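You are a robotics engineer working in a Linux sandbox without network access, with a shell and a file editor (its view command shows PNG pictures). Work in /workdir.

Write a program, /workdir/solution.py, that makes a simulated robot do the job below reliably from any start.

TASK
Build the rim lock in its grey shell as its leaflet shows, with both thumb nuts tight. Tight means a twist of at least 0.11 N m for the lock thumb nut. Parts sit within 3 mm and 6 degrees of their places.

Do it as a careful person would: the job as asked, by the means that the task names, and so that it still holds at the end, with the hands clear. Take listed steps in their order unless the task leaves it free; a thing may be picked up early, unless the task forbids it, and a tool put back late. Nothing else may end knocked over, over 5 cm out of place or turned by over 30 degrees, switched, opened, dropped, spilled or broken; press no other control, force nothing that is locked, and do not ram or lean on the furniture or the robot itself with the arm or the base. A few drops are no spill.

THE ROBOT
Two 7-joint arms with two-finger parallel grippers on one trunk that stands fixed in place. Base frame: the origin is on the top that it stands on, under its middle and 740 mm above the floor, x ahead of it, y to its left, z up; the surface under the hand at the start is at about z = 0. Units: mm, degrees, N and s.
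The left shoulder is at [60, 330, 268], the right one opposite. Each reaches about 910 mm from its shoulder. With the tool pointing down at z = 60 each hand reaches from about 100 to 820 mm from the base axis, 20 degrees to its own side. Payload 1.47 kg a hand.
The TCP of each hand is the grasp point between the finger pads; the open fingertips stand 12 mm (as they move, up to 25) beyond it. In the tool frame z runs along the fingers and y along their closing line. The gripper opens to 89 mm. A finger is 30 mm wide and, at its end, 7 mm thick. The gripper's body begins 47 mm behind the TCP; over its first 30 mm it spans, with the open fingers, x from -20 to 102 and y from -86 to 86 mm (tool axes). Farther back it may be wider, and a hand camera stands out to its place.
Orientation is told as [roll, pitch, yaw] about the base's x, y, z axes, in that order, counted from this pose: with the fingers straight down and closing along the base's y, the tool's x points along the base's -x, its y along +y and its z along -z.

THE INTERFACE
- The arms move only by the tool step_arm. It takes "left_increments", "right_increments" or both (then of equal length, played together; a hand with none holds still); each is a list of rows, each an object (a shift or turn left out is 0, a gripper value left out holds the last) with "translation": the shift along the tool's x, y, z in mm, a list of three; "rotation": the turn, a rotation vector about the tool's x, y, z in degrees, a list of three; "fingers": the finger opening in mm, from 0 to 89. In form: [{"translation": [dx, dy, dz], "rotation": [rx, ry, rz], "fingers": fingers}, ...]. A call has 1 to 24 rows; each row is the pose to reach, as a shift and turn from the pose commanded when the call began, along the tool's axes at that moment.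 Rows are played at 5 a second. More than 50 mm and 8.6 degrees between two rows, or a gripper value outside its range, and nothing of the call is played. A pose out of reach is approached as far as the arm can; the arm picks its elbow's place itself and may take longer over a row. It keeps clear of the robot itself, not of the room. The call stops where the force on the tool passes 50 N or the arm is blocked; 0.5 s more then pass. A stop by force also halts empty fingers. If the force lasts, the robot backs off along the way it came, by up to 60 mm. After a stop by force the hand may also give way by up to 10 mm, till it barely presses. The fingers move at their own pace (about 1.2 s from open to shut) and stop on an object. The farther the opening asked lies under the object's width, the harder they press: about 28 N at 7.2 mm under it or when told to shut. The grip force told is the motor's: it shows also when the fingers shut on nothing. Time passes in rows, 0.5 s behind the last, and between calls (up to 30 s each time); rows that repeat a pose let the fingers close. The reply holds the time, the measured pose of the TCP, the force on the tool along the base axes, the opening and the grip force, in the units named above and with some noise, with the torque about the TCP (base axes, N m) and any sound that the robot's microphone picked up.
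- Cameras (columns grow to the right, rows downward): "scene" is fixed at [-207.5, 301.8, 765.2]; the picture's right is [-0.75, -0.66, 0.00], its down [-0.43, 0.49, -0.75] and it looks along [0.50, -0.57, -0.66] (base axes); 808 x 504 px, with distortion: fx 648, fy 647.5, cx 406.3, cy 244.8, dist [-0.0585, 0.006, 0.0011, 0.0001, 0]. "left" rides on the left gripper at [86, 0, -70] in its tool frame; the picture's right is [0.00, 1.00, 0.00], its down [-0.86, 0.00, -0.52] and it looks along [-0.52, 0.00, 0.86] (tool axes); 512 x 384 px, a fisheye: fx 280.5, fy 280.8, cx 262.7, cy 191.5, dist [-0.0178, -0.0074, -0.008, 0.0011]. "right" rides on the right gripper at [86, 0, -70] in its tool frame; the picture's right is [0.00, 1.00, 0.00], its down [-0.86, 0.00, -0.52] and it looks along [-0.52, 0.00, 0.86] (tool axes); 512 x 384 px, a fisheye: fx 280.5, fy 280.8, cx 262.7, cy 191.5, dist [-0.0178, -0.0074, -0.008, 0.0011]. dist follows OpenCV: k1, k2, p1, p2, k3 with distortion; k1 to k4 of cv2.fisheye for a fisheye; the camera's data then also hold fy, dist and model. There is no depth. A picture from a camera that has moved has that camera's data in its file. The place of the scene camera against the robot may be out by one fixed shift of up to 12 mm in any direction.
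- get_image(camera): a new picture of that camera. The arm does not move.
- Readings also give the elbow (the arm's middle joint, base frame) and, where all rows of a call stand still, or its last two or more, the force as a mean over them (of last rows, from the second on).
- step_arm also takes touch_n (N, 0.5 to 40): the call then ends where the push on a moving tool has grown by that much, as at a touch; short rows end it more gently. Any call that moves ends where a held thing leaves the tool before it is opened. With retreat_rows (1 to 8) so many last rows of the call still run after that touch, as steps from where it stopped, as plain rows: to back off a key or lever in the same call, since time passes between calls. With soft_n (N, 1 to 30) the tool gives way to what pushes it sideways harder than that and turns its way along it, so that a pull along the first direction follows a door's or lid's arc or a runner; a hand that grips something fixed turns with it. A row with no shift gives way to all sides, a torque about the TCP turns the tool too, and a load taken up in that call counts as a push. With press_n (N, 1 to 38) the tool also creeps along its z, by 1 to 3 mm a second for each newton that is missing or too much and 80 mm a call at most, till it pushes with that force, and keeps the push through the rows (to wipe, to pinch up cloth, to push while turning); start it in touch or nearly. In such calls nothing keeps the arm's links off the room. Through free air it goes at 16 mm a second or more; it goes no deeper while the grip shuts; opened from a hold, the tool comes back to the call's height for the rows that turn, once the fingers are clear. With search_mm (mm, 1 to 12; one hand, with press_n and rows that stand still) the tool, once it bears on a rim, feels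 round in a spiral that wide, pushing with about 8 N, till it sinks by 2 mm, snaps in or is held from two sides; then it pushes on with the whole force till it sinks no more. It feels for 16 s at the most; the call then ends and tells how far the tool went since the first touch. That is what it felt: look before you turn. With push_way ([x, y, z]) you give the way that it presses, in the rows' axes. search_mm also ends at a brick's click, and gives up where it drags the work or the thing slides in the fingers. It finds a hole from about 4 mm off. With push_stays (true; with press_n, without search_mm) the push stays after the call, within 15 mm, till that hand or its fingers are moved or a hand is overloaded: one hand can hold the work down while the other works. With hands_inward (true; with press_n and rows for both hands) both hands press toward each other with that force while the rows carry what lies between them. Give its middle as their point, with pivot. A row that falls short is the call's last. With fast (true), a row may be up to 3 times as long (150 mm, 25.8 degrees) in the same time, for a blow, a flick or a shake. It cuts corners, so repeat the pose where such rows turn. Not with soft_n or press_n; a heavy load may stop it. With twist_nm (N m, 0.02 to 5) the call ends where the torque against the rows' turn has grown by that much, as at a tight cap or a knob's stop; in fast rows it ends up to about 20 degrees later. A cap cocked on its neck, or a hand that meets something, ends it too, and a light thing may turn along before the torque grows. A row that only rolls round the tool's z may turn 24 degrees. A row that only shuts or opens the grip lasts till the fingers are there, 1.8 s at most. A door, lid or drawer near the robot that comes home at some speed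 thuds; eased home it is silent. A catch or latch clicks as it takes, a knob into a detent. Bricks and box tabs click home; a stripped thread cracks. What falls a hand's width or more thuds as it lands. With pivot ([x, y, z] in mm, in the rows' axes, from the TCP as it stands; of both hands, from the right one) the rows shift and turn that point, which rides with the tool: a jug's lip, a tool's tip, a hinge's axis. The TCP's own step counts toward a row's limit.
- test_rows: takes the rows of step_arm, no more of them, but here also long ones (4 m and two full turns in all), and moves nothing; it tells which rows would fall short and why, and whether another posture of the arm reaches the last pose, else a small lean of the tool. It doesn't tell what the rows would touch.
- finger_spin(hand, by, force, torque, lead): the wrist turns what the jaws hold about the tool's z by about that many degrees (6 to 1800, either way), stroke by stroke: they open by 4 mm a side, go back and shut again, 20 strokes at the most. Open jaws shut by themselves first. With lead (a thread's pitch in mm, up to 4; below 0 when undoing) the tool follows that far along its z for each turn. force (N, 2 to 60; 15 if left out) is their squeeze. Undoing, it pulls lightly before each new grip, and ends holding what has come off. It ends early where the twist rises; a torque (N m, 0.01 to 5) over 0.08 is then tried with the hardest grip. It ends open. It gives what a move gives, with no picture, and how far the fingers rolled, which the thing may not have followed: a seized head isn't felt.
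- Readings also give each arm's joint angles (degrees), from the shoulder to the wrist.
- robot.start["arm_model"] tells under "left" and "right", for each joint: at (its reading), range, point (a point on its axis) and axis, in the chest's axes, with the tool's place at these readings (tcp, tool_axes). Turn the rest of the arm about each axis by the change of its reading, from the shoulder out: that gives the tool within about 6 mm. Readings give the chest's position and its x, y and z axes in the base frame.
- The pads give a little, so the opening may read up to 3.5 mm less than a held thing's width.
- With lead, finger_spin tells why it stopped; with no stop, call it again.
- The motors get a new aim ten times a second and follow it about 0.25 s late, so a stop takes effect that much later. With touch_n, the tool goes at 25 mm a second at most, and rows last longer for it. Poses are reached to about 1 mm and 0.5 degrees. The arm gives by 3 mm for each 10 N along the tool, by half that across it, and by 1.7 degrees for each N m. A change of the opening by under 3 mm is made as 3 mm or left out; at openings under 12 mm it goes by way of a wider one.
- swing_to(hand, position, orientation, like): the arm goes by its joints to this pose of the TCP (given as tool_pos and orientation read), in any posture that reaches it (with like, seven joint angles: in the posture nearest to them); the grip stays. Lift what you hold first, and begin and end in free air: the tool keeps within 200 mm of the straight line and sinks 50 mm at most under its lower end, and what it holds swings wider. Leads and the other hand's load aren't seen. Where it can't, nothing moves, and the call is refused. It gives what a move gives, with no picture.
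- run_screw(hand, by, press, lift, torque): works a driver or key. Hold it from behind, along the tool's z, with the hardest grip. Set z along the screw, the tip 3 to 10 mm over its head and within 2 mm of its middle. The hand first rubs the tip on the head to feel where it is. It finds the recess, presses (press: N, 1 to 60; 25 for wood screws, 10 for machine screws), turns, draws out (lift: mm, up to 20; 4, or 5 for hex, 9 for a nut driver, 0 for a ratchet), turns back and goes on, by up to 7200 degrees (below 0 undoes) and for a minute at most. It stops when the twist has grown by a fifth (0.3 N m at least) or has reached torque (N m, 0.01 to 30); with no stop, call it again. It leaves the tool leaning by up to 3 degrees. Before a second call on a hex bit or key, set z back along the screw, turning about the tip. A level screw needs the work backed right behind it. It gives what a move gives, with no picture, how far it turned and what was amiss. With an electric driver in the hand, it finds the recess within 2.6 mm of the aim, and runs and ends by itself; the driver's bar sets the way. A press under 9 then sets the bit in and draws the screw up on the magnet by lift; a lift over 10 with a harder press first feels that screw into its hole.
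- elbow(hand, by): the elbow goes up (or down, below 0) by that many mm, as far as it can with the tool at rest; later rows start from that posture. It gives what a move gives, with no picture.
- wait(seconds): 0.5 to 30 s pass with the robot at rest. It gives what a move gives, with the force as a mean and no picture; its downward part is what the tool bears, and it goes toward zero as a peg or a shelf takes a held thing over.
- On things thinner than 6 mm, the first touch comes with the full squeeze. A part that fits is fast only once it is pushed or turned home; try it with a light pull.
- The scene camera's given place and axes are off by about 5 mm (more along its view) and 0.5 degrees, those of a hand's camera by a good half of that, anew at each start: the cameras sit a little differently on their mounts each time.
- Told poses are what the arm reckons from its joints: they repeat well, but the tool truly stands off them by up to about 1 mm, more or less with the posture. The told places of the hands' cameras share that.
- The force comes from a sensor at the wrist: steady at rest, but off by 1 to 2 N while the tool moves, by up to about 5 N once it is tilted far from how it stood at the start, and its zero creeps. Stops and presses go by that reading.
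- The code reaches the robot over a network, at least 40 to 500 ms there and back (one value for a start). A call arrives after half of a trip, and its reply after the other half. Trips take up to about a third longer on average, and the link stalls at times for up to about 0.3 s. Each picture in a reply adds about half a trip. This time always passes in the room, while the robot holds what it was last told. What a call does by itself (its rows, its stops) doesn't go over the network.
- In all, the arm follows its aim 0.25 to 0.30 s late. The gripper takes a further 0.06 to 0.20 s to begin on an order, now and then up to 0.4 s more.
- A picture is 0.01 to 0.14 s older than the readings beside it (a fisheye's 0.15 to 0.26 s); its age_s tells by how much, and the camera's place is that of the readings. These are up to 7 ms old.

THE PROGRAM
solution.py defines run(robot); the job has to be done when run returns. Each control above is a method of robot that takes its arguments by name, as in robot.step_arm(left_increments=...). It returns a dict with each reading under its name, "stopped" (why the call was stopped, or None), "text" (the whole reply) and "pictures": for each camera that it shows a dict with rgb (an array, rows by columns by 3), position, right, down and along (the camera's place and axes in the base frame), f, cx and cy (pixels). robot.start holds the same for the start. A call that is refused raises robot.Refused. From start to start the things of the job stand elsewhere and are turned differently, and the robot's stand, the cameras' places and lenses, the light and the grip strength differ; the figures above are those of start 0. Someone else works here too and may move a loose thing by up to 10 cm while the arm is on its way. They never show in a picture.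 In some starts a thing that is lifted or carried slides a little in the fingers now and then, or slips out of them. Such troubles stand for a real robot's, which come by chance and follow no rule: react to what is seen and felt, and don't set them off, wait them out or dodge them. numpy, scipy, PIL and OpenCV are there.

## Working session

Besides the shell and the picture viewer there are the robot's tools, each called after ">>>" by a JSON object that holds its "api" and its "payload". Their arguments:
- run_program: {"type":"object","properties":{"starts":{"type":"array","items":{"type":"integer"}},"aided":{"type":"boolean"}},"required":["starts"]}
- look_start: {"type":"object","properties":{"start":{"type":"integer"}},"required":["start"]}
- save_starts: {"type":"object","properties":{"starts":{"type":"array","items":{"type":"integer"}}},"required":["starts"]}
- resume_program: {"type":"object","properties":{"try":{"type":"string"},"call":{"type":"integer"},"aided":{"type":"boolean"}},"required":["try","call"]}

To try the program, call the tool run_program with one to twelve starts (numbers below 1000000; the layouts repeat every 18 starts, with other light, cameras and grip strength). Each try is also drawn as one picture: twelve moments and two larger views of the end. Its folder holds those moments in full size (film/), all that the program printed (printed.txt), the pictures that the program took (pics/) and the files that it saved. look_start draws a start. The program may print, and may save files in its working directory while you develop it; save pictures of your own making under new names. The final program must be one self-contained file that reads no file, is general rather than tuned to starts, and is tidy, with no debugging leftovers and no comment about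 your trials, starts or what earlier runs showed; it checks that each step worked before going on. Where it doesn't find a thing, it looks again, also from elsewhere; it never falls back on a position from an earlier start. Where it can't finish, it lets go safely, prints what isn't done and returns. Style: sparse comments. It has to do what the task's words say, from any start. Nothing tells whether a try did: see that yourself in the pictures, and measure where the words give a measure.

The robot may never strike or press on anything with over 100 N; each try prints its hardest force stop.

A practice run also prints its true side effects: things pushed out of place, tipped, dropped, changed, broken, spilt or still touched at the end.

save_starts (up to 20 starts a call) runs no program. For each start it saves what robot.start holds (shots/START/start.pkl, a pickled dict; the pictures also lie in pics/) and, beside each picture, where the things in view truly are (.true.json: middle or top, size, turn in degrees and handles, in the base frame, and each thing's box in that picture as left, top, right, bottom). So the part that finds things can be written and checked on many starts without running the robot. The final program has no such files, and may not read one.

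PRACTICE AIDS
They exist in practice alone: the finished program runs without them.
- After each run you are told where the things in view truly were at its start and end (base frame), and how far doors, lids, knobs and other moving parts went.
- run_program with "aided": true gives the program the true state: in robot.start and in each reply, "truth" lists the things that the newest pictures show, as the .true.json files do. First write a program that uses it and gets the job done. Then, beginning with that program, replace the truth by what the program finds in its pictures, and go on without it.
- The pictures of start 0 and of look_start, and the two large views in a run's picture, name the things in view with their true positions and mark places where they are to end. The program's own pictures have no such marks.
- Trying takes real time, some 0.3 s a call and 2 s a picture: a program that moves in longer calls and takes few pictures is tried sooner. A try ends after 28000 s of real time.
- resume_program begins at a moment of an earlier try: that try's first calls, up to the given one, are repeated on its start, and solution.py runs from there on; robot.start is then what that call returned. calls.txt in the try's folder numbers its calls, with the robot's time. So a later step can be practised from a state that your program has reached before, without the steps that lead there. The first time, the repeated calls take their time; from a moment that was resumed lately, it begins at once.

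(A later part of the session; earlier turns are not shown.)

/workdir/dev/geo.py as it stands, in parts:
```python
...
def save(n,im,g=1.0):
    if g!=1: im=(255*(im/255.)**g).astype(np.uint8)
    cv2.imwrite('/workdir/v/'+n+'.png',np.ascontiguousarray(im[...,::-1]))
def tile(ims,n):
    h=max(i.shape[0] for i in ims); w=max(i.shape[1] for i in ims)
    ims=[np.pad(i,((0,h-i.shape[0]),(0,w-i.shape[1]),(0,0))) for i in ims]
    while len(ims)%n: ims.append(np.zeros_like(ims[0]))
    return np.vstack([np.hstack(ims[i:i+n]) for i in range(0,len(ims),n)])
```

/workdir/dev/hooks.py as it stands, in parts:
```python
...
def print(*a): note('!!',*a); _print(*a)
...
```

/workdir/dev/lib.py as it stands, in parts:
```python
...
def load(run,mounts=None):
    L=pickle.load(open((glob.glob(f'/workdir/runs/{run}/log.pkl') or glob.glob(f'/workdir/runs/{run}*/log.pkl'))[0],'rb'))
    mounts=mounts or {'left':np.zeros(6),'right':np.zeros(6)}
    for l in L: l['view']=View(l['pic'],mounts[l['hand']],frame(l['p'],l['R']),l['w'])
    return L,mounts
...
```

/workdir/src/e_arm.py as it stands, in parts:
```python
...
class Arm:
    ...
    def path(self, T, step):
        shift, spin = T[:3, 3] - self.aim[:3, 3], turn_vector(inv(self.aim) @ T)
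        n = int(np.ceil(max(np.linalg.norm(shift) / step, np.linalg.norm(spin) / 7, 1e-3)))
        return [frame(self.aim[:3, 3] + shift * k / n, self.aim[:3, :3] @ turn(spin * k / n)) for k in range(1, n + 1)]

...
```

```bash
cd /workdir && cat src/g_find.py
```

```text
# ---------------------------------------------------------------- finding the parts

BENCH = (-60, -860), (800, 300)
SURE = 1.0


class Finder(Bench):
    """Looks the bench over and finds the things on it."""

    def polar(self, arm, azimuth, radius, z, lean):
        return frame(arm.base + heading(azimuth) * radius + UP * z, tool(azimuth + 180, lean))

    def make_room(self):
        for arm in (self.idle, self.arm):
            arm.line(raised(arm.aim, max(0, 370 - arm.aim[2, 3])), step=45, rest=0)
        T = self.polar(self.idle, 45, 330, 420, 0)
        self.idle.swing(T, self.idle.posture(T))

    def survey(self, offset=0):
        """New views of the whole bench from high above."""
        places = [(a, 250, 320, 12) for a in (-75, -30, 15, 60)] + [(a, 470, 320, 22) for a in (65, 35, 5, -25, -55)]
        self.views = []
        for azimuth, *rest in places:
            T = self.polar(self.arm, azimuth + offset, *rest)
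            if self.arm.aim[2, 3] < 300:
                self.views += self.views_from([T])
            elif self.hop(T, self.arm.posture(T)):
                self.views.append(self.arm.look())
        self.tint = table_tint(self.views)

    def sweep(self):
        """New views of the whole bench from as low as is safe."""
        views = []
        for k, (radius, step) in enumerate(((170, 45), (330, 27), (490, 19), (640, 15))):
            for azimuth in np.arange(-100, 85, step)[::(-1) ** k]:
                point = self.arm.base + heading(azimuth) * radius
                if np.all((point[:2] > BENCH[0]) & (point[:2] < BENCH[1])):
                    views += self.view_of(point, 230, 25, 0)
        return views

    def find_shell(self):
        shape = self.shell.shape
        found = Chart(self.views, self.tint, *BENCH, 20, 4, self.posts).matches(shape, [flat(0, 0, 22, a) for a in range(0, 360, 6)], 1)
        if not found or found[0][0] < 0.55:
            return False
        poses = [fit(shape, found[0][1] @ flat(0, 0, 0, a), self.views, (9, 9, 0, 0, 0, 5), reaches=(7, 5, 3, 2)) for a in (0, 180)]
        self.shell.pose = max(poses, key=lambda T: self.merit(shape, T, self.views, (), ()))
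        return True

    def paper_chart(self, known):
        chart = Chart(self.views, self.tint, (-200, -900), (900, 640), 2, 4, known)
        chart.layers[PAPER] = ramp(cv2.blur(chart.layers[PAPER], (11, 11)), 0.03, 0.2) * ramp(chart.layers[BARE], 0.8, 0.4)
        return chart

    def find_leaflets(self):
        """The nearest leaflet is fitted with its slope; any other big sheet counts as a block of its height."""
        shape, known = leaflet_shape(), self.posts + [self.shell.cloud]
        self.tall = []
        for score, T in self.paper_chart(known).matches(shape, [flat(0, 0, 0, a) for a in range(0, 360, 3)], 1):
            if score > 0.5:
                self.tall.append(apply(fit(shape, T, self.views, (8, 8, 0, 0, 0, 3), reaches=(9, 7, 5, 3, 2)), leaflet_skin()))
        chart = self.paper_chart(known + self.tall)
        rest = chart.points[::3, ::3][ndimage.binary_opening(chart.layers[PAPER] > 0.6, np.ones((13, 13)))[::3, ::3]]
        self.blocks = np.vstack([rest + UP * z for z in range(10, 275, 22)])

    def measure_shell(self):
        """Views the shell from all round and feels its floor, which also tells how the camera sits on the hand."""
        arm, shell = self.arm, self.shell
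        centre, points, views = shell.pose[:3, 3] + UP * 10, self.obstacles(), []
        out = bearing(centre - arm.base) + 180
        for spin, pitch, roll in ((-100, 0, 0), (-100, 25, 0), (-55, -10, 0), (0, -15, 0), (0, 15, 0), (0, 5, 20), (0, 5, -20),
                                  (50, 10, 0), (100, -15, 0), (100, 25, 0), (100, 0, 0)):
            T = viewing(centre, tool(out + spin, pitch, roll), 185, 25)
            if arm.posture(T) is not None and self.is_free(T, points, 15, 85):
                views += self.views_from([T])
        shell.pose = calibrate(shell.shape, shell.pose, views, 3)
        T = min((shell.pose @ frame((50, 0, reach_of_tips(0)), tool(a)) for a in range(0, 360, 90)), key=lambda T: gap(arm.aim, T)[1] +
                500 * (not self.can_work_at(T)))
        arm.grip(0, 1)
        self.travel(raised(T, 60))
        if arm.feel(raised(T, 7), 4) or arm.feel(raised(T, -6)):
            miss = arm.pose[2, 3] - T[2, 3]
            note("floor", miss, arm.mount)  # DEBUG
            if abs(miss) < 3:
                shell.pose = calibrate(shell.shape, raised(shell.pose, miss), views, 0, (3, 2, 1.5, 1.5))
        self.move(raised(T, 60), fingers=89)
        self.table = shell.pose[2, 3] - 22
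        note("calibrated", len(views), arm.mount, shell.pose[:3, 3], yaw_of(shell.pose), agreement(shell.shape, shell.pose, views))  # DEBUG

    def merit(self, shape, T, views, others, known):
        """How well colours and edges in the views bear out the shape at T: about 1.7 for a true fit."""
        scores, weights = np.array([likeness(shape, T, view, self.tint, known) for view in views]).T
        edges = agreement(shape, T, views, others)[0]
        return scores @ weights / (weights.sum() + 10) + edges + 1.5 * max(edges - 0.6, 0)

    def refine(self, part, T, views, reaches=(6, 4, 3, 2, 1.5, 1.5)):
        tilt = part.tilts
        return fit(part.shape, T, views, (4, 4, 0.3 + tilt, tilt, tilt, 8 * (part.period > 90)), self.things(part), reaches, axes=frame(T[:3, 3]))

    def read_spindle(self, knob, view):
        """Adds the view's votes on how the knob's square spindle is turned, and turns the knob's pose to the winner."""
        spindle, head = spindle_shape(0.7), Shape().tube(0, 0, 11.7, 31, 45).tube(0, 0, 24, 51, 71)
        shifts = np.mgrid[-3:4, -3:4].reshape(2, -1)
        for k in range(len(self.votes)):
            _, P, uv, normals = view.edges(spindle, knob.pose @ flat(0, 0, 0, 2 * k), [(head, knob.pose)])
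            if len(P):
                strength, weight = np.sqrt(view.slopes(uv, normals, 3)[1].clip(0, 30)), 1 + 5 * (apply(inv(knob.pose), P)[:, 2] < 0.1)
                self.votes[k] += (weight @ np.take_along_axis(strength, np.round(normals @ shifts + 6).astype(int), 1)).max() / (weight.sum() + 10)
        k = (ndimage.gaussian_filter1d(self.votes, 1.5, mode="wrap").argmax() + 22) % 45 - 22
        knob.pose, self.votes = knob.pose @ flat(0, 0, 0, 2 * k), np.roll(self.votes, -k)
        note("    spindle", 2 * k, truth_error(self, knob))  # DEBUG

    def search(self, part, views, low, high, cell, known):
        """The likeliest places of the part in this area, as (merit, pose), best first."""
        found, others = [], self.things(part)
        for rest in part.rests:
            chart = Chart(views, self.tint, low, high, rest[2, 3] + part.face, cell * (1 + (part.length > 140)), known)
            step = min(30, int(700 / part.length))
            for _, T in chart.matches(part.shape, [flat(0, 0, self.table, a) @ rest for a in range(0, part.period, step)], 5):
                point = T[:3, 3] + UP * part.face
                near = [view for view in views if view.shows(view.pixels(point))]
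                near = sorted(near, key=lambda view: np.linalg.norm(view.eye - point))[:4]
                if near:
                    poses = [self.refine(part, frame(T[:3, 3], turn(UP * a) @ T[:3, :3]), near) for a in part.doubts]
                    found.append(max(((self.merit(part.shape, P, near, others, known), P) for P in poses), key=lambda pair: pair[0]))
        return sorted(found, key=lambda pair: -pair[0])

    def clouds(self, *but):
        return self.posts + self.tall + [part.cloud for part in self.located(*but)]

    def spot_parts(self):
        """Rough places for all parts, the plainest first."""
        for part in sorted(self.parts, key=lambda part: -part.length * (1 + 2 * (part.is_knob))):
            if not part.seated:
                found = self.search(part, self.views, *BENCH, 2, self.clouds(part))
                part.pose = found[0][1] if found and found[0][0] > 0.9 else None
        note("spotted", [part.name for part in self.parts if part.pose is None], "missing")  # DEBUG

    def inspect(self, point, low=False, spins=(70, -70), views=()):
        """Adds close views of a point from several sides."""
        side, views = np.sign(wrist_turn(self.arm.base, self.arm.aim) + 1e-6), list(views)
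        for spin in spins:
            views += low and self.view_of(point - UP * 15, 195, 42, side * spin, views) or self.view_of(point, 170, 25, side * spin, views)
        return views

    def recognise(self, part, views, point):
        """Looks for the part in close views of a point."""
        known = self.posts + self.tall + [other.cloud for other in self.located(part) if np.linalg.norm(other.middle - point) > 25]
        found = self.search(part, views, point[:2] - 130, point[:2] + 130, 1.5, known)
        note("  recognise", [(m, *T[:3, 3]) for m, T in found[:2]])  # DEBUG
        found = [(merit - np.linalg.norm(apply(T, part.centre) - point) / 1000, T) for merit, T in found if merit > SURE]
        part.pose = max(found, key=lambda pair: pair[0])[1] if found else None
        return bool(found)

    def guesses(self, part):
        """Places where the part may be, with ever more effort."""
        if part.pose is not None:
            yield part.middle
        self.survey(10)
        self.spot_parts()
        if part.pose is not None:
            yield part.middle
        views = self.sweep()
        for merit, T in self.search(part, views, *BENCH, 2, self.posts + self.tall + [self.shell.cloud])[:3]:
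            if merit > 0.8:
                yield apply(T, part.centre)

    def find(self, part):
        """Fixes the part's pose from close by. Returns the views that show it."""
        for point in self.guesses(part):
            for _ in range(2):
                views = self.inspect(point, part.is_knob)
                if not views or not self.recognise(part, views, point):
                    break
                if np.linalg.norm(part.middle - point) < 40:
                    self.votes = np.zeros(45)
                    for view in views * part.is_knob:
                        self.read_spindle(part, view)
                    return views
                point = part.middle
        raise Missing(f"the {part.name} is not to be found")

    def clutter(self, views, low, high, *but):
        """A chart's points at table height and which of them hold something unknown."""
        chart = Chart(self.views + views, self.tint, low, high, 1, 3, self.posts + [part.cloud for part in self.located(*but)])
        taken = ndimage.binary_erosion(ndimage.binary_opening(chart.seen & (chart.layers[BARE] < 0.4), np.ones((3, 3))))
        return chart, taken
```

```bash
cd /workdir && cat src/h_work.py
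```

```text
# ---------------------------------------------------------------- choosing a grip

LEANS = (0, 12, -12, 22, -22, 32, -32)
NUDGES = [(0, 0, 0)] + [(x * r, y * r, 0) for r in (0.8, 1.5) for x, y in ((0, 1), (0, -1), (1, 0), (-1, 0))]
TWISTS = [(0, 0, 0), (0, 0, 7), (0, 0, -7)] + NUDGES[1:5] + [(0, 0, a * side) for a in (15, 23, 31, 39) for side in (1, -1)]


class Plan:
    """A grip in use. hold is the tool's pose in the part's frame."""

    def __init__(self, grip, extra, skew, lean):
        self.grip, self.key, self.lean, self.skew = grip, (grip.across + extra + skew, lean), lean, skew
        self.hold = grip.hold(extra + skew, lean)
        self.span = grip.width / np.cos(np.radians(skew)) + 28 * abs(np.tan(np.radians(skew)))
        self.cost = abs(lean) / 4 + abs(skew) / 2
        self.opening, self.seat = None, None


class Planner(Finder):
    """Chooses how to take a part and where to put it."""

    def around(self, T, *but):
        points = self.obstacles(*but)
        return points[np.linalg.norm(points[:, :2] - T[:2, 3], axis=1) < 300]

    def wrist_cost(self, T):
        return (wrist_turn(self.arm.base, T) / 80) ** 2

    def seat_for(self, part, plan, points):
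        """The best of the part's equal seats for this grip and its cost; no seat if the grip won't do in the shell."""
        if plan.grip.spare is not None and (part.is_knob or not (plan.lean or plan.skew)):
            tools = [(self.shell.pose @ seat @ plan.hold, seat) for seat in part.seats()]
            for T, seat in sorted(tools, key=lambda pair: self.wrist_cost(pair[0]))[:3]:
                if self.can_work_at(T) and room_for(raised(T, part.drop), plan.grip.width + 2 * plan.grip.spare, points) > -1.2:
                    return seat, self.wrist_cost(T)
        return None, 100 if part.is_knob else 15

    def neighbours(self, part, views):
        """The known things near a part, and the unknown ones as columns."""
        points = self.around(part.pose, part)
        if part.pose[2, 3] > 5:
            return points
        chart, taken = self.clutter(views, part.middle[:2] - 90, part.middle[:2] + 90)
        feet = chart.points[taken]
        for other in self.located():
            feet = feet[np.min([other.shape.depth(apply(inv(other.pose), feet + UP * z)) for z in (0, 10)], 0) > 4]
        return np.vstack([points] + [feet + UP * z for z in (1, 10, 20, 30, 38)])

    def choose(self, part, views, failed):
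        """The cheapest way to take the part from where it lies."""
        near, inside, best = self.neighbours(part, views), self.around(self.shell.pose, part), None
        plans = [Plan(grip, extra, skew, lean) for grip in part.grips for extra in grip.turns for lean in LEANS
                 for skew in ((0,) if grip.turns is AROUND else (0, 15, -15, 28, -28))]
        for plan in plans:
            plan.cost += self.wrist_cost(part.pose @ plan.hold) + 3 * (part.name == "cover") * abs(heading(plan.key[0] - 18)[1])
            plan.cost += part.is_knob * np.cos(np.radians(4 * plan.key[0])) + 1
            plan.cost += sum(25 * np.exp(-(wrap(plan.key[0] - turned) / 25) ** 2 - ((plan.lean - lean) / 8) ** 2) for turned, lean in failed)
        for plan in sorted(plans, key=lambda plan: plan.cost):
            grip, T = plan.grip, part.pose @ plan.hold
            if best and plan.cost > best.cost:
                break
            if plan.span > 82 or lowest(T, grip.width, 4) < 12 or not self.can_work_at(T):
                continue
            low = T if grip.floor is None else raised(T, grip.floor - grip.tip + 1)
            for spare in (5, 2.5):
                plan.opening = plan.span + 2 * spare
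                room = min(room_for(pose, plan.opening, near) for pose in (low, backed(T, 20), backed(T, 45)))
                if room > 1.5:
                    break
            if (plan.lean or plan.skew) and room_for(plan.hold, plan.opening, part.skin) < 0.5:
                continue
            plan.seat, cost = self.seat_for(part, plan, inside)
            plan.cost += cost + max(0, 6 - room) / 2 + (room < 0.5) * (20 - 3 * room)
            if not best or plan.cost < best.cost:
                best = plan
        if not best:
            raise Trouble(f"the {part.name} is out of reach")
        note("  plan", best.key, "cost", best.cost, "opening", best.opening, "seat", best.seat is not None)  # DEBUG
        return best

    def free_places(self, part):
        """Poses on bare table from which the held part is easily taken again, best first."""
        chart, taken = self.clutter([], *BENCH)
        spots = chart.points[::6, ::6].reshape(-1, 3) * (1, 1, 0)
        room = 3 * ndimage.distance_transform_edt(~taken & chart.seen)[::6, ::6].ravel() - part.length / 2
        points = self.obstacles()
        room = np.minimum(room, spatial.cKDTree(points[::4, :2]).query(spots[:, :2])[0] - part.length / 2)
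        cost = np.abs(np.linalg.norm(spots - self.arm.base, axis=1) - 380) / 40 + np.linalg.norm(spots - self.arm.aim[:3, 3], axis=1) / 120
        cost += np.maximum(0, 45 - room) / 3 + 100 * (room < 15) + 100 * (np.linalg.norm(spots, axis=1) < 240)
        grip, inside = part.grips[0], self.around(self.shell.pose)
        again = [plan for plan in (Plan(grip, extra, 0, 0) for extra in grip.turns[::max(1, len(grip.turns) // 4)]) if self.seat_for(part, plan, inside)[0] is not None]
        for spot in spots[np.argsort(cost)[:40]]:
            poses = [flat(*spot, a) @ frame(-part.centre * (1, 1, 0)) for a in range(0, 360, 20)]
            for P in sorted(poses, key=lambda P: self.wrist_cost(P @ inv(self.inside)) + min([self.wrist_cost(P @ plan.hold) for plan in again] or [0]))[:4]:
                T = P @ inv(self.inside)
                if self.can_work_at(T) and min(room_for(pose, self.arm.width + 12, points) for pose in (T, backed(T, 45))) > 8:
                    yield P
                    break


# ---------------------------------------------------------------- picking and placing

class Worker(Planner):
    """Takes the parts up and sets them in."""

    upset = uncovered = False

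    def holds(self):
        return self.held is not None and self.arm.width > self.plan.grip.width - 4

    def pick(self, part, plan, views):
        arm, grip = self.arm, plan.grip
        self.travel(backed(part.pose @ plan.hold, 45))
        view = arm.look()
        pose = self.refine(part, part.pose, views + [view])
        pose = fit(part.shape, pose, [view], (0.3, 0.3, 0, 0, 0, 0), self.things(part), (3, 2, 1.5))
        merit = self.merit(part.shape, pose, [view], self.things(part), ())
        note("  pick", merit, truth_error(self, part))  # DEBUG
        if merit < 0.6:
            raise Trouble(f"the {part.name} is no longer where it was")
        part.pose, T = pose, pose @ plan.hold
        if part.is_knob:
            self.read_spindle(part, view)
        self.move(arm.toward(backed(T, 32)), rest=4, fingers=plan.opening)
        if grip.floor is None:
            if arm.feel(backed(T, 20), 4) or arm.feel(T):
                raise Trouble(f"the fingers met something above the {part.name}")
        else:
            low = raised(T, grip.floor - grip.tip + reach_of_tips(plan.opening) - reach_of_tips(grip.width))
            touched = arm.feel(backed(low, 8), 4) or arm.feel(low) or arm.feel(raised(low, -4))
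            miss = arm.pose[2, 3] - low[2, 3]
            note("  floor", touched, miss)  # DEBUG
            if miss > 3:
                raise Trouble(f"the fingers met something above the {part.name}")
            if touched and not plan.lean:
                part.pose, T = raised(part.pose, miss), raised(T, miss)
        arm.settle(T)
        if gap(arm.pose, T)[0] > 2:
            raise Trouble(f"the hand does not get to the {part.name}")
        arm.grip(max(grip.width - 8, 0), 4)
        note("  width", arm.width)  # DEBUG
        if not grip.width - 3.5 < arm.width < plan.span + 2.5:
            raise Trouble(f"the {part.name} is not between the fingers")
        view = arm.look()
        axes = flat(*apply(view.hand, UP * reach_of_tips(arm.width)), bearing(view.hand[:3, 1]) - 90)
        tilt, spin = part.tilts / 3, (1.5 + abs(plan.skew) / 4) * (part.period > 90)
        poses = [fit(part.shape, axes @ flat(0, 0, 0, a) @ inv(axes) @ part.pose, [view], (0.1, 0.5, 0, tilt, tilt, spin), axes=axes,
                     reaches=(4, 3, 2, 1.5)) for a in {0, plan.skew / 2, plan.skew}]
        part.pose = max(poses, key=lambda pose: agreement(part.shape, pose, [view])[0])
        if part.is_knob:
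            self.read_spindle(part, view)
        self.held, self.plan, self.inside = part, plan, inv(view.hand) @ part.pose
        self.match = agreement(part.shape, part.pose, [view])[0]
        note("  gripped", untwist(inv(axes) @ part.pose @ plan.hold @ inv(T) @ axes), self.match, truth_in_hand(self, part.pose))  # DEBUG
        self.move(raised(arm.aim, 8), rest=0, step=8)
        self.move(backed(arm.aim, 40), rest=0)

    def see_held(self, view):
        """Follows the part where it has plainly slid in the fingers. False if it can't be made out."""
        part, hand = self.held, view.hand
        if not self.holds():
            raise Trouble(f"the {part.name} has slipped out")
        axes, kept = hand @ frame((0, 0, reach_of_tips(self.arm.width) - 5)), hand @ self.inside
        part.pose, best = kept, agreement(part.shape, kept, [view])[0]
        wide = part.length > 140
        sigma, reaches = ((3, 1, 2, 3, 3, 3), (12, 9, 6, 4, 3, 2, 1.5)) if wide else ((2, 0.3, 0.3, 0.3, 2, 0.3), (6, 4, 3, 2, 1.5, 1.5))
        for k, (z, x, a) in enumerate(itertools.product((0, 2, 4.5), (0, 3, -3), (0, 5, -5))):
            if k and best > 0.7 * self.match:
                break
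            pose = fit(part.shape, axes @ twist(np.array([x, 0, z, 0, a, 0])) @ inv(axes) @ kept, [view], sigma, axes=axes, reaches=reaches)
            match = agreement(part.shape, pose, [view])[0]
            if match > max(best + 0.12, 0.8 * self.match * (k > 0)) and np.abs(apply(pose, part.skin) - apply(kept, part.skin)).max() > 1.2 - wide:
                part.pose, best = pose, match
            note("    in hand", k, best, match, untwist(inv(axes) @ pose @ inv(kept) @ axes), part.pose is not kept, truth_in_hand(self, part.pose)) if k == 0 or part.pose is pose else 0  # DEBUG
        if part.is_knob and part.pose[2, 3] > 55:
            self.read_spindle(part, view)
        self.inside = inv(hand) @ part.pose
        return best > 0.5 * self.match

    def watch(self, view):
        if not self.see_held(view) or abs(tilt_of(self.inside @ self.plan.hold)) > 7:
            raise Trouble(f"the {self.held.name} has turned in the fingers")

    def see_shell(self, view):
        """Where the shell appears from the arm's present posture."""
        others = [part.thing for part in self.parts if part.seated or part is self.held]
        self.drift = fit_group([self.shell.thing], [view], (0.3, 0.3, 0, 0, 0, 0.05), self.shell.pose, others, (3, 2, 1.5))
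        note("    shell", untwist(inv(self.shell.pose) @ self.drift @ self.shell.pose), agreement(self.shell.shape, self.drift @ self.shell.pose, [view], others))  # DEBUG

    def target(self):
        part, seat = self.held, self.plan.seat
        if part.is_knob:
            follower = self.named["follower"]
            return follower.pose @ inv(follower.seat) @ seat
        return self.shell.pose @ seat

    def over(self, height, nudge=(0, 0, 0)):
        """The tool's pose that holds the part this high over its seat."""
        return self.drift @ self.target() @ flat(*nudge[:2], height, nudge[2]) @ inv(self.inside)

    def line_up(self, part, heights):
        arm = self.arm
        for k, height in enumerate(heights):
            self.move(arm.toward(self.over(height)), rest=0)
            view = arm.look()
            self.watch(view)
            self.see_shell(view)
            if k and gap(arm.pose, self.over(height))[0] < 0.5:
                break
        arm.settle(self.over(heights[-1]))

    def height(self):
        return self.arm.pose[2, 3] - self.over(0)[2, 3]

    def lower(self, part, nudge):
        """Lowers the part until it bears on something. True if it is far enough down."""
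        arm = self.arm
        for force in (3, 5):
            arm.feel(self.over(-3, nudge), force=force)
            note("  down", nudge, self.height(), untwist(inv(self.over(0, nudge)) @ arm.pose)[:2], arm.force)  # DEBUG
            if not self.holds():
                raise Trouble(f"the {part.name} has slipped out")
            if self.height() < part.drop + 2.4:
                return True
        return False

    def set_in(self, part):
        arm, near = self.arm, part.clears + 4
        self.drift = np.eye(4)
        self.travel(self.over(max(near + 15, 45 - part.seat[2, 3])))
        self.line_up(part, (near + 15, near, near))
        for k, nudge in enumerate(TWISTS if part.is_knob else NUDGES):
            if k:
                self.move(raised(arm.aim, 3), step=3)
                if k % 2:
                    self.watch(arm.look())
                arm.settle(self.over(self.height(), nudge))
            if self.lower(part, nudge):
                return
        raise Trouble(f"the {part.name} does not go in")

    def let_go(self, pose, spare):
        arm, part = self.arm, self.held
        arm.play([raised(arm.aim, 0.3)] * 4, max(arm.width, self.plan.grip.width) + 2 * spare)
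        self.held, part.pose = None, pose
        self.back_off()

    def back_off(self):
        arm = self.arm
        arm.aim = arm.pose
        arm.line(backed(arm.aim, 48), rest=0, step=12)
        arm.grip(89, 1)

    def put_down(self, part):
        """Sets the held part on a free spot of the table."""
        arm = self.arm
        if not self.see_held(arm.look()) or tilt_of(self.inside @ self.plan.hold) > 12:
            self.inside = inv(self.plan.hold)
        for P in itertools.islice(self.free_places(part), 6):
            T = raised(P, self.table) @ inv(self.inside)
            try:
                self.travel(raised(T, 45))
            except NoWay:
                continue
            if not arm.feel(raised(T, 10), 4):
                arm.feel(raised(T, -5))
            note("  put down", P[:2, 3], arm.pose[2, 3] - T[2, 3])  # DEBUG
            if arm.pose[2, 3] < T[2, 3] + 15:
                return self.let_go(P, 5)
            self.move(raised(T, 45))
        raise Trouble(f"there is no room for the {part.name}")

    def tighten(self, part):
        arm = self.arm
        for _ in range(4):
            reply = self.link.call("finger_spin", hand=arm.name, by=1800, torque=0.16, lead=1.0, force=15)
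            note({k: v for k, v in reply.items() if not k.startswith(("left", "right", "chest", "text", "truth", "pictures"))}, arm.pose[:3, 3] - self.over(0)[:3, 3])  # DEBUG
            arm.aim = arm.pose
            if reply["stopped"]:
                break

    def check(self, part):
        """Whether the part sits in its place, seen from two sides."""
        seat = part.pose
        views = self.inspect(part.middle)
        others = self.things(part)
        part.pose = fit(part.shape, seat, views, (2, 2, 0.7, 1, 1, 4 * (not part.is_nut)), others, (5, 4, 3, 2, 1.5, 1.5))
        error = untwist(inv(seat) @ part.pose)
        note("  check", error, self.merit(part.shape, part.pose, views, others, ()), agreement(part.shape, part.pose, views, others), truth_error(self, part))  # DEBUG
        return np.linalg.norm(error[:3]) < 2.2 and np.linalg.norm(error[3:]) < 4.5

    def recover(self):
        """After a mishap, empties the hand and gets it clear."""
        arm = self.arm
        if not self.upset:
            return
        arm.aim = arm.pose
        if self.holds():
            arm.line(raised(arm.aim, max(0, 58 - (arm.aim @ self.inside)[2, 3])), step=10)
            self.put_down(self.held)
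        else:
            if self.held:
                self.held.pose = flat(*(arm.pose @ self.inside)[:2, 3])
            self.held = None
            if arm.aim[2, 3] < 100:
                arm.grip(arm.width + 6, 3)
                self.back_off()
            arm.grip(89, 1)
        self.upset = False

    def uncover(self, part):
        """Moves the cover aside, since the missing part may lie under it."""
        cover = self.named["cover"]
        if self.uncovered or cover.seated or cover.pose is None:
            raise Missing(f"the {part.name} is not to be found")
        self.uncovered, spot = True, cover.middle
        self.install(cover, aside=True)
        part.pose = flat(*spot[:2])

    def install(self, part, aside=False):
        failed = []
        for _ in range(12):
            try:
                self.recover()
                before = part.pose
                views = self.find(part)
                if before is None or gap(before, part.pose)[0] > 10:
                    failed.clear()
                plan = self.choose(part, views, failed)
                failed.append(plan.key)
                self.pick(part, plan, views)
                failed.clear()
                if plan.seat is None or aside:
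                    self.put_down(part)
                    if aside:
                        return
                    continue
                self.set_in(part)
                if part.is_nut:
                    self.tighten(part)
                self.let_go(self.target(), plan.grip.spare)
                part.seated = self.check(part)
                if part.seated:
                    return
                return  # DEBUG
            except Missing:
                self.uncover(part)
            except Trouble as trouble:
                print(f"{trouble}; trying again")
                self.upset = True
        raise Trouble(f"the {part.name} is not in its place")

    def build(self):
        self.make_room()
        for offset in (0, 15, -15):
            self.survey(offset)
            if self.find_shell():
                break
        else:
            raise Trouble("the shell is not to be found")
        self.find_leaflets()
        self.measure_shell()
        self.spot_parts()
        for part in self.parts:
            note("==", part.name, self.link.readings["time_s"], len(LOG)); TAG[0] = part.name  # DEBUG
            self.install(part)
            part.seated = True  # DEBUG


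def run(robot):
    worker = Worker(robot)
    try:
        worker.build()
    except Trouble as trouble:
        print(f"Not done: {trouble}.")
    finally:  # DEBUG
        dump()  # DEBUG
```

```bash
cd /workdir && cat dev/hooks.py dev/lib.py dev/y2.py dev/n.sh dev/s2.py dev/s3.py dev/ed.py build.sh
```

```text
import pickle, time
LOG=[]; TAG=['']; TRUTH={}
np.set_printoptions(precision=2,suppress=True,linewidth=200)
def _fmt(x):
    if isinstance(x,(float,np.floating)): return f'{x:.2f}'
    if isinstance(x,(tuple,list,np.ndarray)): return '('+' '.join(_fmt(y) for y in x)+')'
    return str(x)
def note(*a):
    with open('notes.txt','a') as f: f.write(' '.join(_fmt(x) for x in a)+'\n')
_print=print
def print(*a): note('!!',*a); _print(*a)
def log_view(self,r):
    T=self.pose
    LOG.append(dict(tag=TAG[0],hand=self.name,pic=r['pictures'][self.name],p=T[:3,3],R=T[:3,:3],w=self.width,q=self.joints,truth=r.get('truth'),mount=self.mount.copy(),t=self.link.readings['time_s']))
def dump(): pickle.dump(LOG,open('log.pkl','wb'))
TRUE_NAME={'dead bolt':'dead bolt','brass lever':'brass lock lever','black lever':'black lock lever','copper lever':'copper lock lever','latch bolt':'latch bolt','follower':'lock follower','latch spring':'latch spring','cover':'lock cover','knob':'door knob','first thumb nut':'lock thumb nut','second thumb nut':'lock thumb nut'}
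def true_things(l):
    tr=l['truth'] or []
    return tr['things'] if isinstance(tr,dict) else tr
def truth_error(b,part):
    c=[t for t in true_things(LOG[-1]) if t['name']==TRUE_NAME[part.name]]
    if not c: return ''
    t=min(c,key=lambda t:np.linalg.norm(t['centre']-part.middle))
    return f"[#{len(LOG)-1} true {t['centre']} yaw {t['yaw']} tilt {t['tilt']} | est {part.middle.round(1)} {yaw_of(part.pose):.1f}]"
def truth_in_hand(b,pose):
    part=b.held; c=[t for t in true_things(LOG[-1]) if t['name']==TRUE_NAME[part.name]]
    if not c: return ''
    m=apply(pose,part.centre); t=min(c,key=lambda t:np.linalg.norm(t['centre']-m))
    return f"[#{len(LOG)-1} d {(t['centre']-m).round(1)} dyaw {wrap(t['yaw']-yaw_of(pose)):.0f} tilt {t['tilt']}/{tilt_of(pose):.1f}]"
def dump():
    for l in LOG:
        l['pic']=dict(l['pic']); 
    pickle.dump(LOG,open('log.pkl','wb'))
STARTS=np.array([[428.4, -402.3, 333.4], [345.0, -308.5, 349.2], [368.3, -465.9, 318.1], [347.4, -478.7, 376.5], [380.8, -533.9, 349.9], [433.8, -330.1, 282.4], [68.4, -730.4, 310.8], [369.6, -450.5, 311.6], [379.2, -428.3, 310.5], [68.3, -730.4, 341.9], [348.4, -538.3, 328.5], [68.5, -730.3, 319.4], [374.4, -519.8, 295.0], [67.6, -730.4, 326.6], [68.4, -730.2, 299.6], [185.9, -710.1, 319.2], [399.6, -425.1, 367.0], [348.3, -470.0, 356.4]])
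def layout(robot): return int(np.linalg.norm(STARTS-robot.start['right_tool_pos'],axis=1).argmin())
import glob,pickle,json,sys,time
for _f in sorted(glob.glob('/workdir/src/*.py')): exec(compile(open(_f).read(),_f,'exec'))
from geo import save,tile,grid
np.set_printoptions(precision=2,suppress=True,linewidth=160)
def load(run,mounts=None):
    L=pickle.load(open((glob.glob(f'/workdir/runs/{run}/log.pkl') or glob.glob(f'/workdir/runs/{run}*/log.pkl'))[0],'rb'))
    mounts=mounts or {'left':np.zeros(6),'right':np.zeros(6)}
    for l in L: l['view']=View(l['pic'],mounts[l['hand']],frame(l['p'],l['R']),l['w'])
    return L,mounts
def draw(view,things,z=3,crop=True,g=0.7,size=None,others=()):
    pts=[]
    for i,(s,T) in enumerate(things):
        _,P,uv,n=view.edges(s,T,[t for j,t in enumerate(things) if j!=i]+list(others)); pts.append(uv)
    allp=np.vstack(pts); h,w=view.rgb.shape[:2]
    x0,y0,x1,y1=0,0,w,h
    if crop and len(allp):
        x0,y0=np.maximum(allp.min(0)-12,0).astype(int); x1,y1=np.minimum(allp.max(0)+12,(w,h)).astype(int)
    if size: z=size/max(x1-x0,y1-y0)
    im=cv2.resize((255*(view.rgb[y0:y1,x0:x1]/255.)**g).astype(np.uint8),None,fx=z,fy=z,interpolation=cv2.INTER_CUBIC)
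    cols=[(255,0,255),(0,255,255),(255,0,0),(0,255,0),(0,0,255),(255,255,0)]
    for i,uv in enumerate(pts):
        for u,v in (uv-(x0,y0)+0.5)*z-0.5: cv2.circle(im,(int(round(u)),int(round(v))),1,cols[i%6],-1)
    return im
def fitdims(make,prm,free,sets,reaches=(4,3,2,2,1.5,1.5),psig=(5,5,0.0,0,0,5)):
    """sets: list of [T, views]; per-view slack is free"""
    prm=dict(prm); counts=[]; orig=Shape.count
    def rec(self,l): counts.append(orig(self,l)); return counts[-1]
    Shape.count=rec; make(**prm)
    def build(p):
        it=iter(counts); Shape.count=lambda self,l: next(it); s=make(**p); return s
    views=[v for _,vs in sets for v in vs]; nf=len(free); p0=dict(prm)
    sigma=np.r_[[3.]*nf,list(psig)*len(sets),([0.25]*3+[0.04]*3)*len(views)]
    for reach in reaches:
        s=build(prm); ds=[build({**prm,k:prm[k]+0.01}) for k in free]; rows=[];offs=[];ws=[]; i=0
        for j,(T,vs) in enumerate(sets):
            for v in vs:
                idx,P,uv,n=v.edges(s,T)
                if len(P):
                    off,st=v.nearest_edges(uv,n,reach); pull=v.pull(P,uv,n); J=np.zeros((len(P),len(sigma))); eye=apply(inv(T),v.eye)
                    for k,d in enumerate(ds):
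                        e=d.edges(eye)[0]
                        if len(e)==len(s.edges(eye)[0]): J[:,k]=np.sum((apply(T,e[idx])-P)/0.01*pull,1)
                    J[:,nf+6*j:nf+6*j+6]=motion_rows(P,pull,T); o=nf+6*len(sets)+6*i; J[:,o:o+6]=-motion_rows(P,pull,v.pose)
                    rows.append(J);offs.append(off);ws.append(edge_weight(st))
                i+=1
        state=np.r_[[prm[k]-p0[k] for k in free],np.zeros(6*len(sets)),np.concatenate([v.slack for v in views])]
        st=robust_step(np.vstack(rows),np.concatenate(offs),np.concatenate(ws),state,sigma,reach/2)
        for k,key in enumerate(free): prm[key]+=st[k]
        for j in range(len(sets)): sets[j][0]=sets[j][0]@twist(st[nf+6*j:nf+6*j+6])
        for i,v in enumerate(views): o=nf+6*len(sets)+6*i; v.slack+=st[o:o+6]
    Shape.count=orig
    print({k:round(float(prm[k]),2) for k in free})
    return prm
SHORT={'dead bolt':'dead bolt','brass lock lever':'brass lever','black lock lever':'black lever','copper lock lever':'copper lever','latch bolt':'latch','lock follower':'follower','latch spring':'spring','lock cover':'cover','door knob':'knob','lock thumb nut':'nut','rim lock leaflet':'leaflet'}
def high(n): return load(f'01[01]_start{n}/'[:-1]+'/..' if 0 else (f'010_start{n}' if n<9 else f'011_start{n}'))
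def truths(L):
    th={}
    for l in L:
        tr=l['truth'] or []
        for t in (tr['things'] if isinstance(tr,dict) else tr):
            if t['name'] in SHORT and not any(u['name']==t['name'] and np.linalg.norm(np.subtract(u['centre'],t['centre']))<5 for u in th.values()): th[len(th)]=t
    return [(SHORT[t['name']],t) for t in th.values()]
def note(*a): print(*a)
class FakeRobot:
    class Refused(Exception): pass
    def __init__(s,n): s.start=pickle.load(open(f'/workdir/shots/{n%18}/start.pkl','rb'))
import re
def recal(run):
    L,m=load(run)
    line=[l for l in open(f'/workdir/runs/{run}/notes.txt') if l.startswith('calibrated')][0]
    nums=[float(x) for x in re.findall(r'-?\d+\.?\d*',line)]; n=int(nums[0]); S0=flat(*nums[7:11])
    vs=[l['view'] for l in L[9:9+n]]
    S=calibrate(shell_shape(),S0,vs,0)
    return L,m,S
def true_of(l,name):
    tr=l['truth'] or []
    return [t for t in (tr['things'] if isinstance(tr,dict) else tr) if t['name']==name]
def revive(run,spot=True):
    """a Worker in the state after the first survey of this run"""
    global note
    L,m,S=recal(run); n=int(run.split('start')[1]); w=Worker(FakeRobot(n)); w.arm.mount=m['right']
    w.views=[l['view'] for l in L[:9]]; w.tint=table_tint(w.views); w.shell.pose=S; w.table=S[2,3]-22
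    w.find_leaflets()
    if spot: w.spot_parts()
    return L,w
def set_arm(w,l):
    R=l['R']; a=Rotation.from_matrix(R@DOWN).as_euler('xyz',degrees=True)
    w.link.readings=dict(w.link.readings,**{'right_tool_pos':l['p'],'right_orientation':a,'right_gripper_width':l['w'],'right_joint angles':l['q']}); w.arm.aim=w.arm.pose
def plan_map(pts,marks=(),s=0.5):
    im=np.full((int(1600*s),int(1100*s),3),255,np.uint8); f=lambda p:(int((p[0]+200)*s),int((700-p[1])*s))
    for p in pts[np.argsort(pts[:,2])]: cv2.circle(im,f(p),1,(int(min(p[2],255)),100,255-int(min(max(p[2],0),255))),-1)
    for p in marks: cv2.drawMarker(im,f(p),(0,160,0),0,10,2)
    return im
def run(robot):
    n=layout(robot); rng=np.random.default_rng(n); w=Worker(robot); k={0:0,1:1,2:2,3:3,4:4,5:2,7:5,8:6,16:4,13:7,17:8,15:10}[n]
    set_in=w.set_in
    class Done(Exception): pass
    def drop(part):
        if part is not w.parts[k]: return set_in(part)
        w.drift=np.eye(4)
        w.travel(w.over(max(part.clears+19,45-part.seat[2,3]),(*rng.normal(0,14,2),rng.normal(0,12))))
        p=(w.arm.pose@w.inside@frame(part.centre))[:3,3]; p[2]=32
        w.arm.grip(w.arm.width+12,3); w.held=None; part.pose=None; w.arm.grip(89,1); TAG[0]='drop'
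        w.inspect(p,spins=(130,45,-45,-130)); note('dropped',part.name,p,truth_of(part))
        raise Done
    def truth_of(part): return [t for t in true_things(LOG[-1]) if t['name']==TRUE_NAME[part.name]]
    w.set_in=drop; w.tighten=lambda p:None
    try: w.build()
    except (Done,Trouble) as e: print(repr(e))
    finally: dump()
#!/bin/bash
# brief notes of a run
for d in /workdir/runs/$1_start*; do echo "# $(basename $d)"; awk '/^==/{p=$2" "$3} /!!|STOP|put down/{print p": "$0} /  down/{n[p]++} END{for(k in n) if(n[k]>2) print k" downs "n[k]}' $d/notes.txt | cut -c1-150 | uniq | head -${2:-14}; grep -A12 Traceback $d/printed.txt | tail -4; done
import sys; sys.path.insert(0,'/workdir/dev')
import pickle,numpy as np
L=pickle.load(open(f'/workdir/runs/{sys.argv[1]}/log.pkl','rb')); last={}
for i,l in enumerate(L):
    tr=l['truth'] or []
    for t in (tr['things'] if isinstance(tr,dict) else tr):
        if t['name']==sys.argv[2]:
            k=(tuple(t['centre']),t['yaw'],t['tilt'])
            if k!=last.get(0): print(i,'(last seen',last.get(1),')',l['tag'],l['t'],k,l['p'].round(),round(l['w']))
            last[0]=k; last[1]=i
import sys; sys.path.insert(0,'/workdir/dev')
from lib import *
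ims=[]
for a in sys.argv[1:]:
    run,ids=a.split(':'); L=pickle.load(open(f'/workdir/runs/{run}/log.pkl','rb'))
    for i in ids.split(','):
        l=L[int(i)]; ims.append(l['pic']['rgb']); print(run,i,l['t'],l['p'].round(),l['q'].round())
save('a',tile(ims,3))
def sub(f,a,b,c=1):
    f='/workdir/src/'+[x for x in __import__('os').listdir('/workdir/src') if x.startswith(f)][0]
    s=open(f).read(); assert a in s,(f,a); open(f,'w').write(s.replace(a,b,c))
#!/bin/bash
# ./build.sh [dev files...]  -> dev build;  ./build.sh final -> tidy build
cd /workdir
if [ "$1" = final ]; then cat src/*.py | grep -v '# DEBUG$' > solution.py; else cat src/*.py dev/hooks.py "$@" > solution.py; fi
python -m pyflakes solution.py 2>/dev/null | head; python -c "compile(open('solution.py').read(),'s','exec')"; wc -l solution.py
```

```bash
cd /workdir; for d in runs/021_start*; do echo "# $d"; grep -h "dropped" $d/notes.txt | cut -c1-330; done; nproc; cat > dev/s4.py <<'E'
import sys; sys.path.insert(0,'/workdir/dev')
from lib import *
ims=[]
for n in sys.argv[1:]:
    L=pickle.load(open(f'/workdir/runs/021_start{n}/log.pkl','rb'))
    ids=[i for i,l in enumerate(L) if l['tag']=='drop']; print(n,ids,len(L))
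    for i in ids[:2]: ims.append(L[i]['pic']['rgb'])
save('a',tile(ims,4))
E
python dev/s4.py 0 2 5 4 7 17 15 16
```

```text
# runs/021_start0
dropped dead bolt (334.98 -238.22 32.00) ({'name': 'dead bolt', 'centre': [317.0, -241.0, 36.0], 'size': [107.0, 28.0, 17.0], 'yaw': -78.0, 'tilt': 90, 'foot_top_z': [22.0, 50.0]})
# runs/021_start1
# runs/021_start13
dropped cover (306.58 -375.84 32.00) ({'name': 'lock cover', 'centre': [241.0, -386.0, 29.0], 'size': [156.0, 112.0, 16.0], 'yaw': -90.0, 'tilt': 23, 'foot_top_z': [0.0, 58.0]})
# runs/021_start15
dropped knob (333.46 -374.57 32.00) ({'name': 'door knob', 'centre': [334.0, -375.0, 83.0], 'size': [47.0, 47.0, 75.0], 'yaw': 98.0, 'tilt': 0, 'foot_top_z': [45.0, 120.0]})
# runs/021_start16
dropped latch bolt (387.30 -215.71 32.00) ({'name': 'latch bolt', 'centre': [477.0, -156.0, 13.0], 'size': [124.0, 26.0, 17.0], 'yaw': -65.0, 'tilt': 139, 'foot_top_z': [-7.0, 32.0]})
# runs/021_start17
dropped first thumb nut (355.98 -193.81 32.00) ({'name': 'lock thumb nut', 'centre': [164.0, -350.0, 7.0], 'size': [19.0, 19.0, 14.0], 'yaw': -89.0, 'tilt': 0, 'foot_top_z': [0.0, 14.0]} {'name': 'lock thumb nut', 'centre': [356.0, -194.0, 52.0], 'size': [19.0, 19.0, 14.0], 'yaw': 138.0, 'tilt': 0, 'foot_top_z': [45.0, 59.0]})
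# runs/021_start2
dropped black lever (314.01 -245.88 32.00) ({'name': 'black lock lever', 'centre': [308.0, -242.0, 30.0], 'size': [66.0, 24.0, 3.0], 'yaw': -90.0, 'tilt': 32, 'foot_top_z': [22.0, 37.0]})
# runs/021_start3
# runs/021_start4
dropped latch bolt (376.33 -216.71 32.00) ({'name': 'latch bolt', 'centre': [381.0, -205.0, 43.0], 'size': [124.0, 26.0, 17.0], 'yaw': -89.0, 'tilt': 40, 'foot_top_z': [19.0, 67.0]})
# runs/021_start5
dropped black lever (331.94 3.15 32.00) ({'name': 'black lock lever', 'centre': [333.0, 9.0, 39.0], 'size': [66.0, 24.0, 3.0], 'yaw': 18.0, 'tilt': 20, 'foot_top_z': [28.0, 50.0]})
# runs/021_start7
dropped latch spring (328.36 -406.09 32.00) ({'name': 'latch spring', 'centre': [336.0, -403.0, 32.0], 'size': [34.0, 10.0, 10.0], 'yaw': -66.0, 'tilt': 26, 'foot_top_z': [22.0, 42.0]})
# runs/021_start8
2
0 [34, 35, 36, 37] 38
2 [47, 48, 49, 50] 51
5 [40, 41, 42, 43] 44
4 [58, 59, 60, 61] 62
7 [72, 73, 74, 75] 76
17 [105, 106, 107, 108] 109
15 [123, 124, 125, 126] 127
16 [68, 69, 70, 71] 72
```

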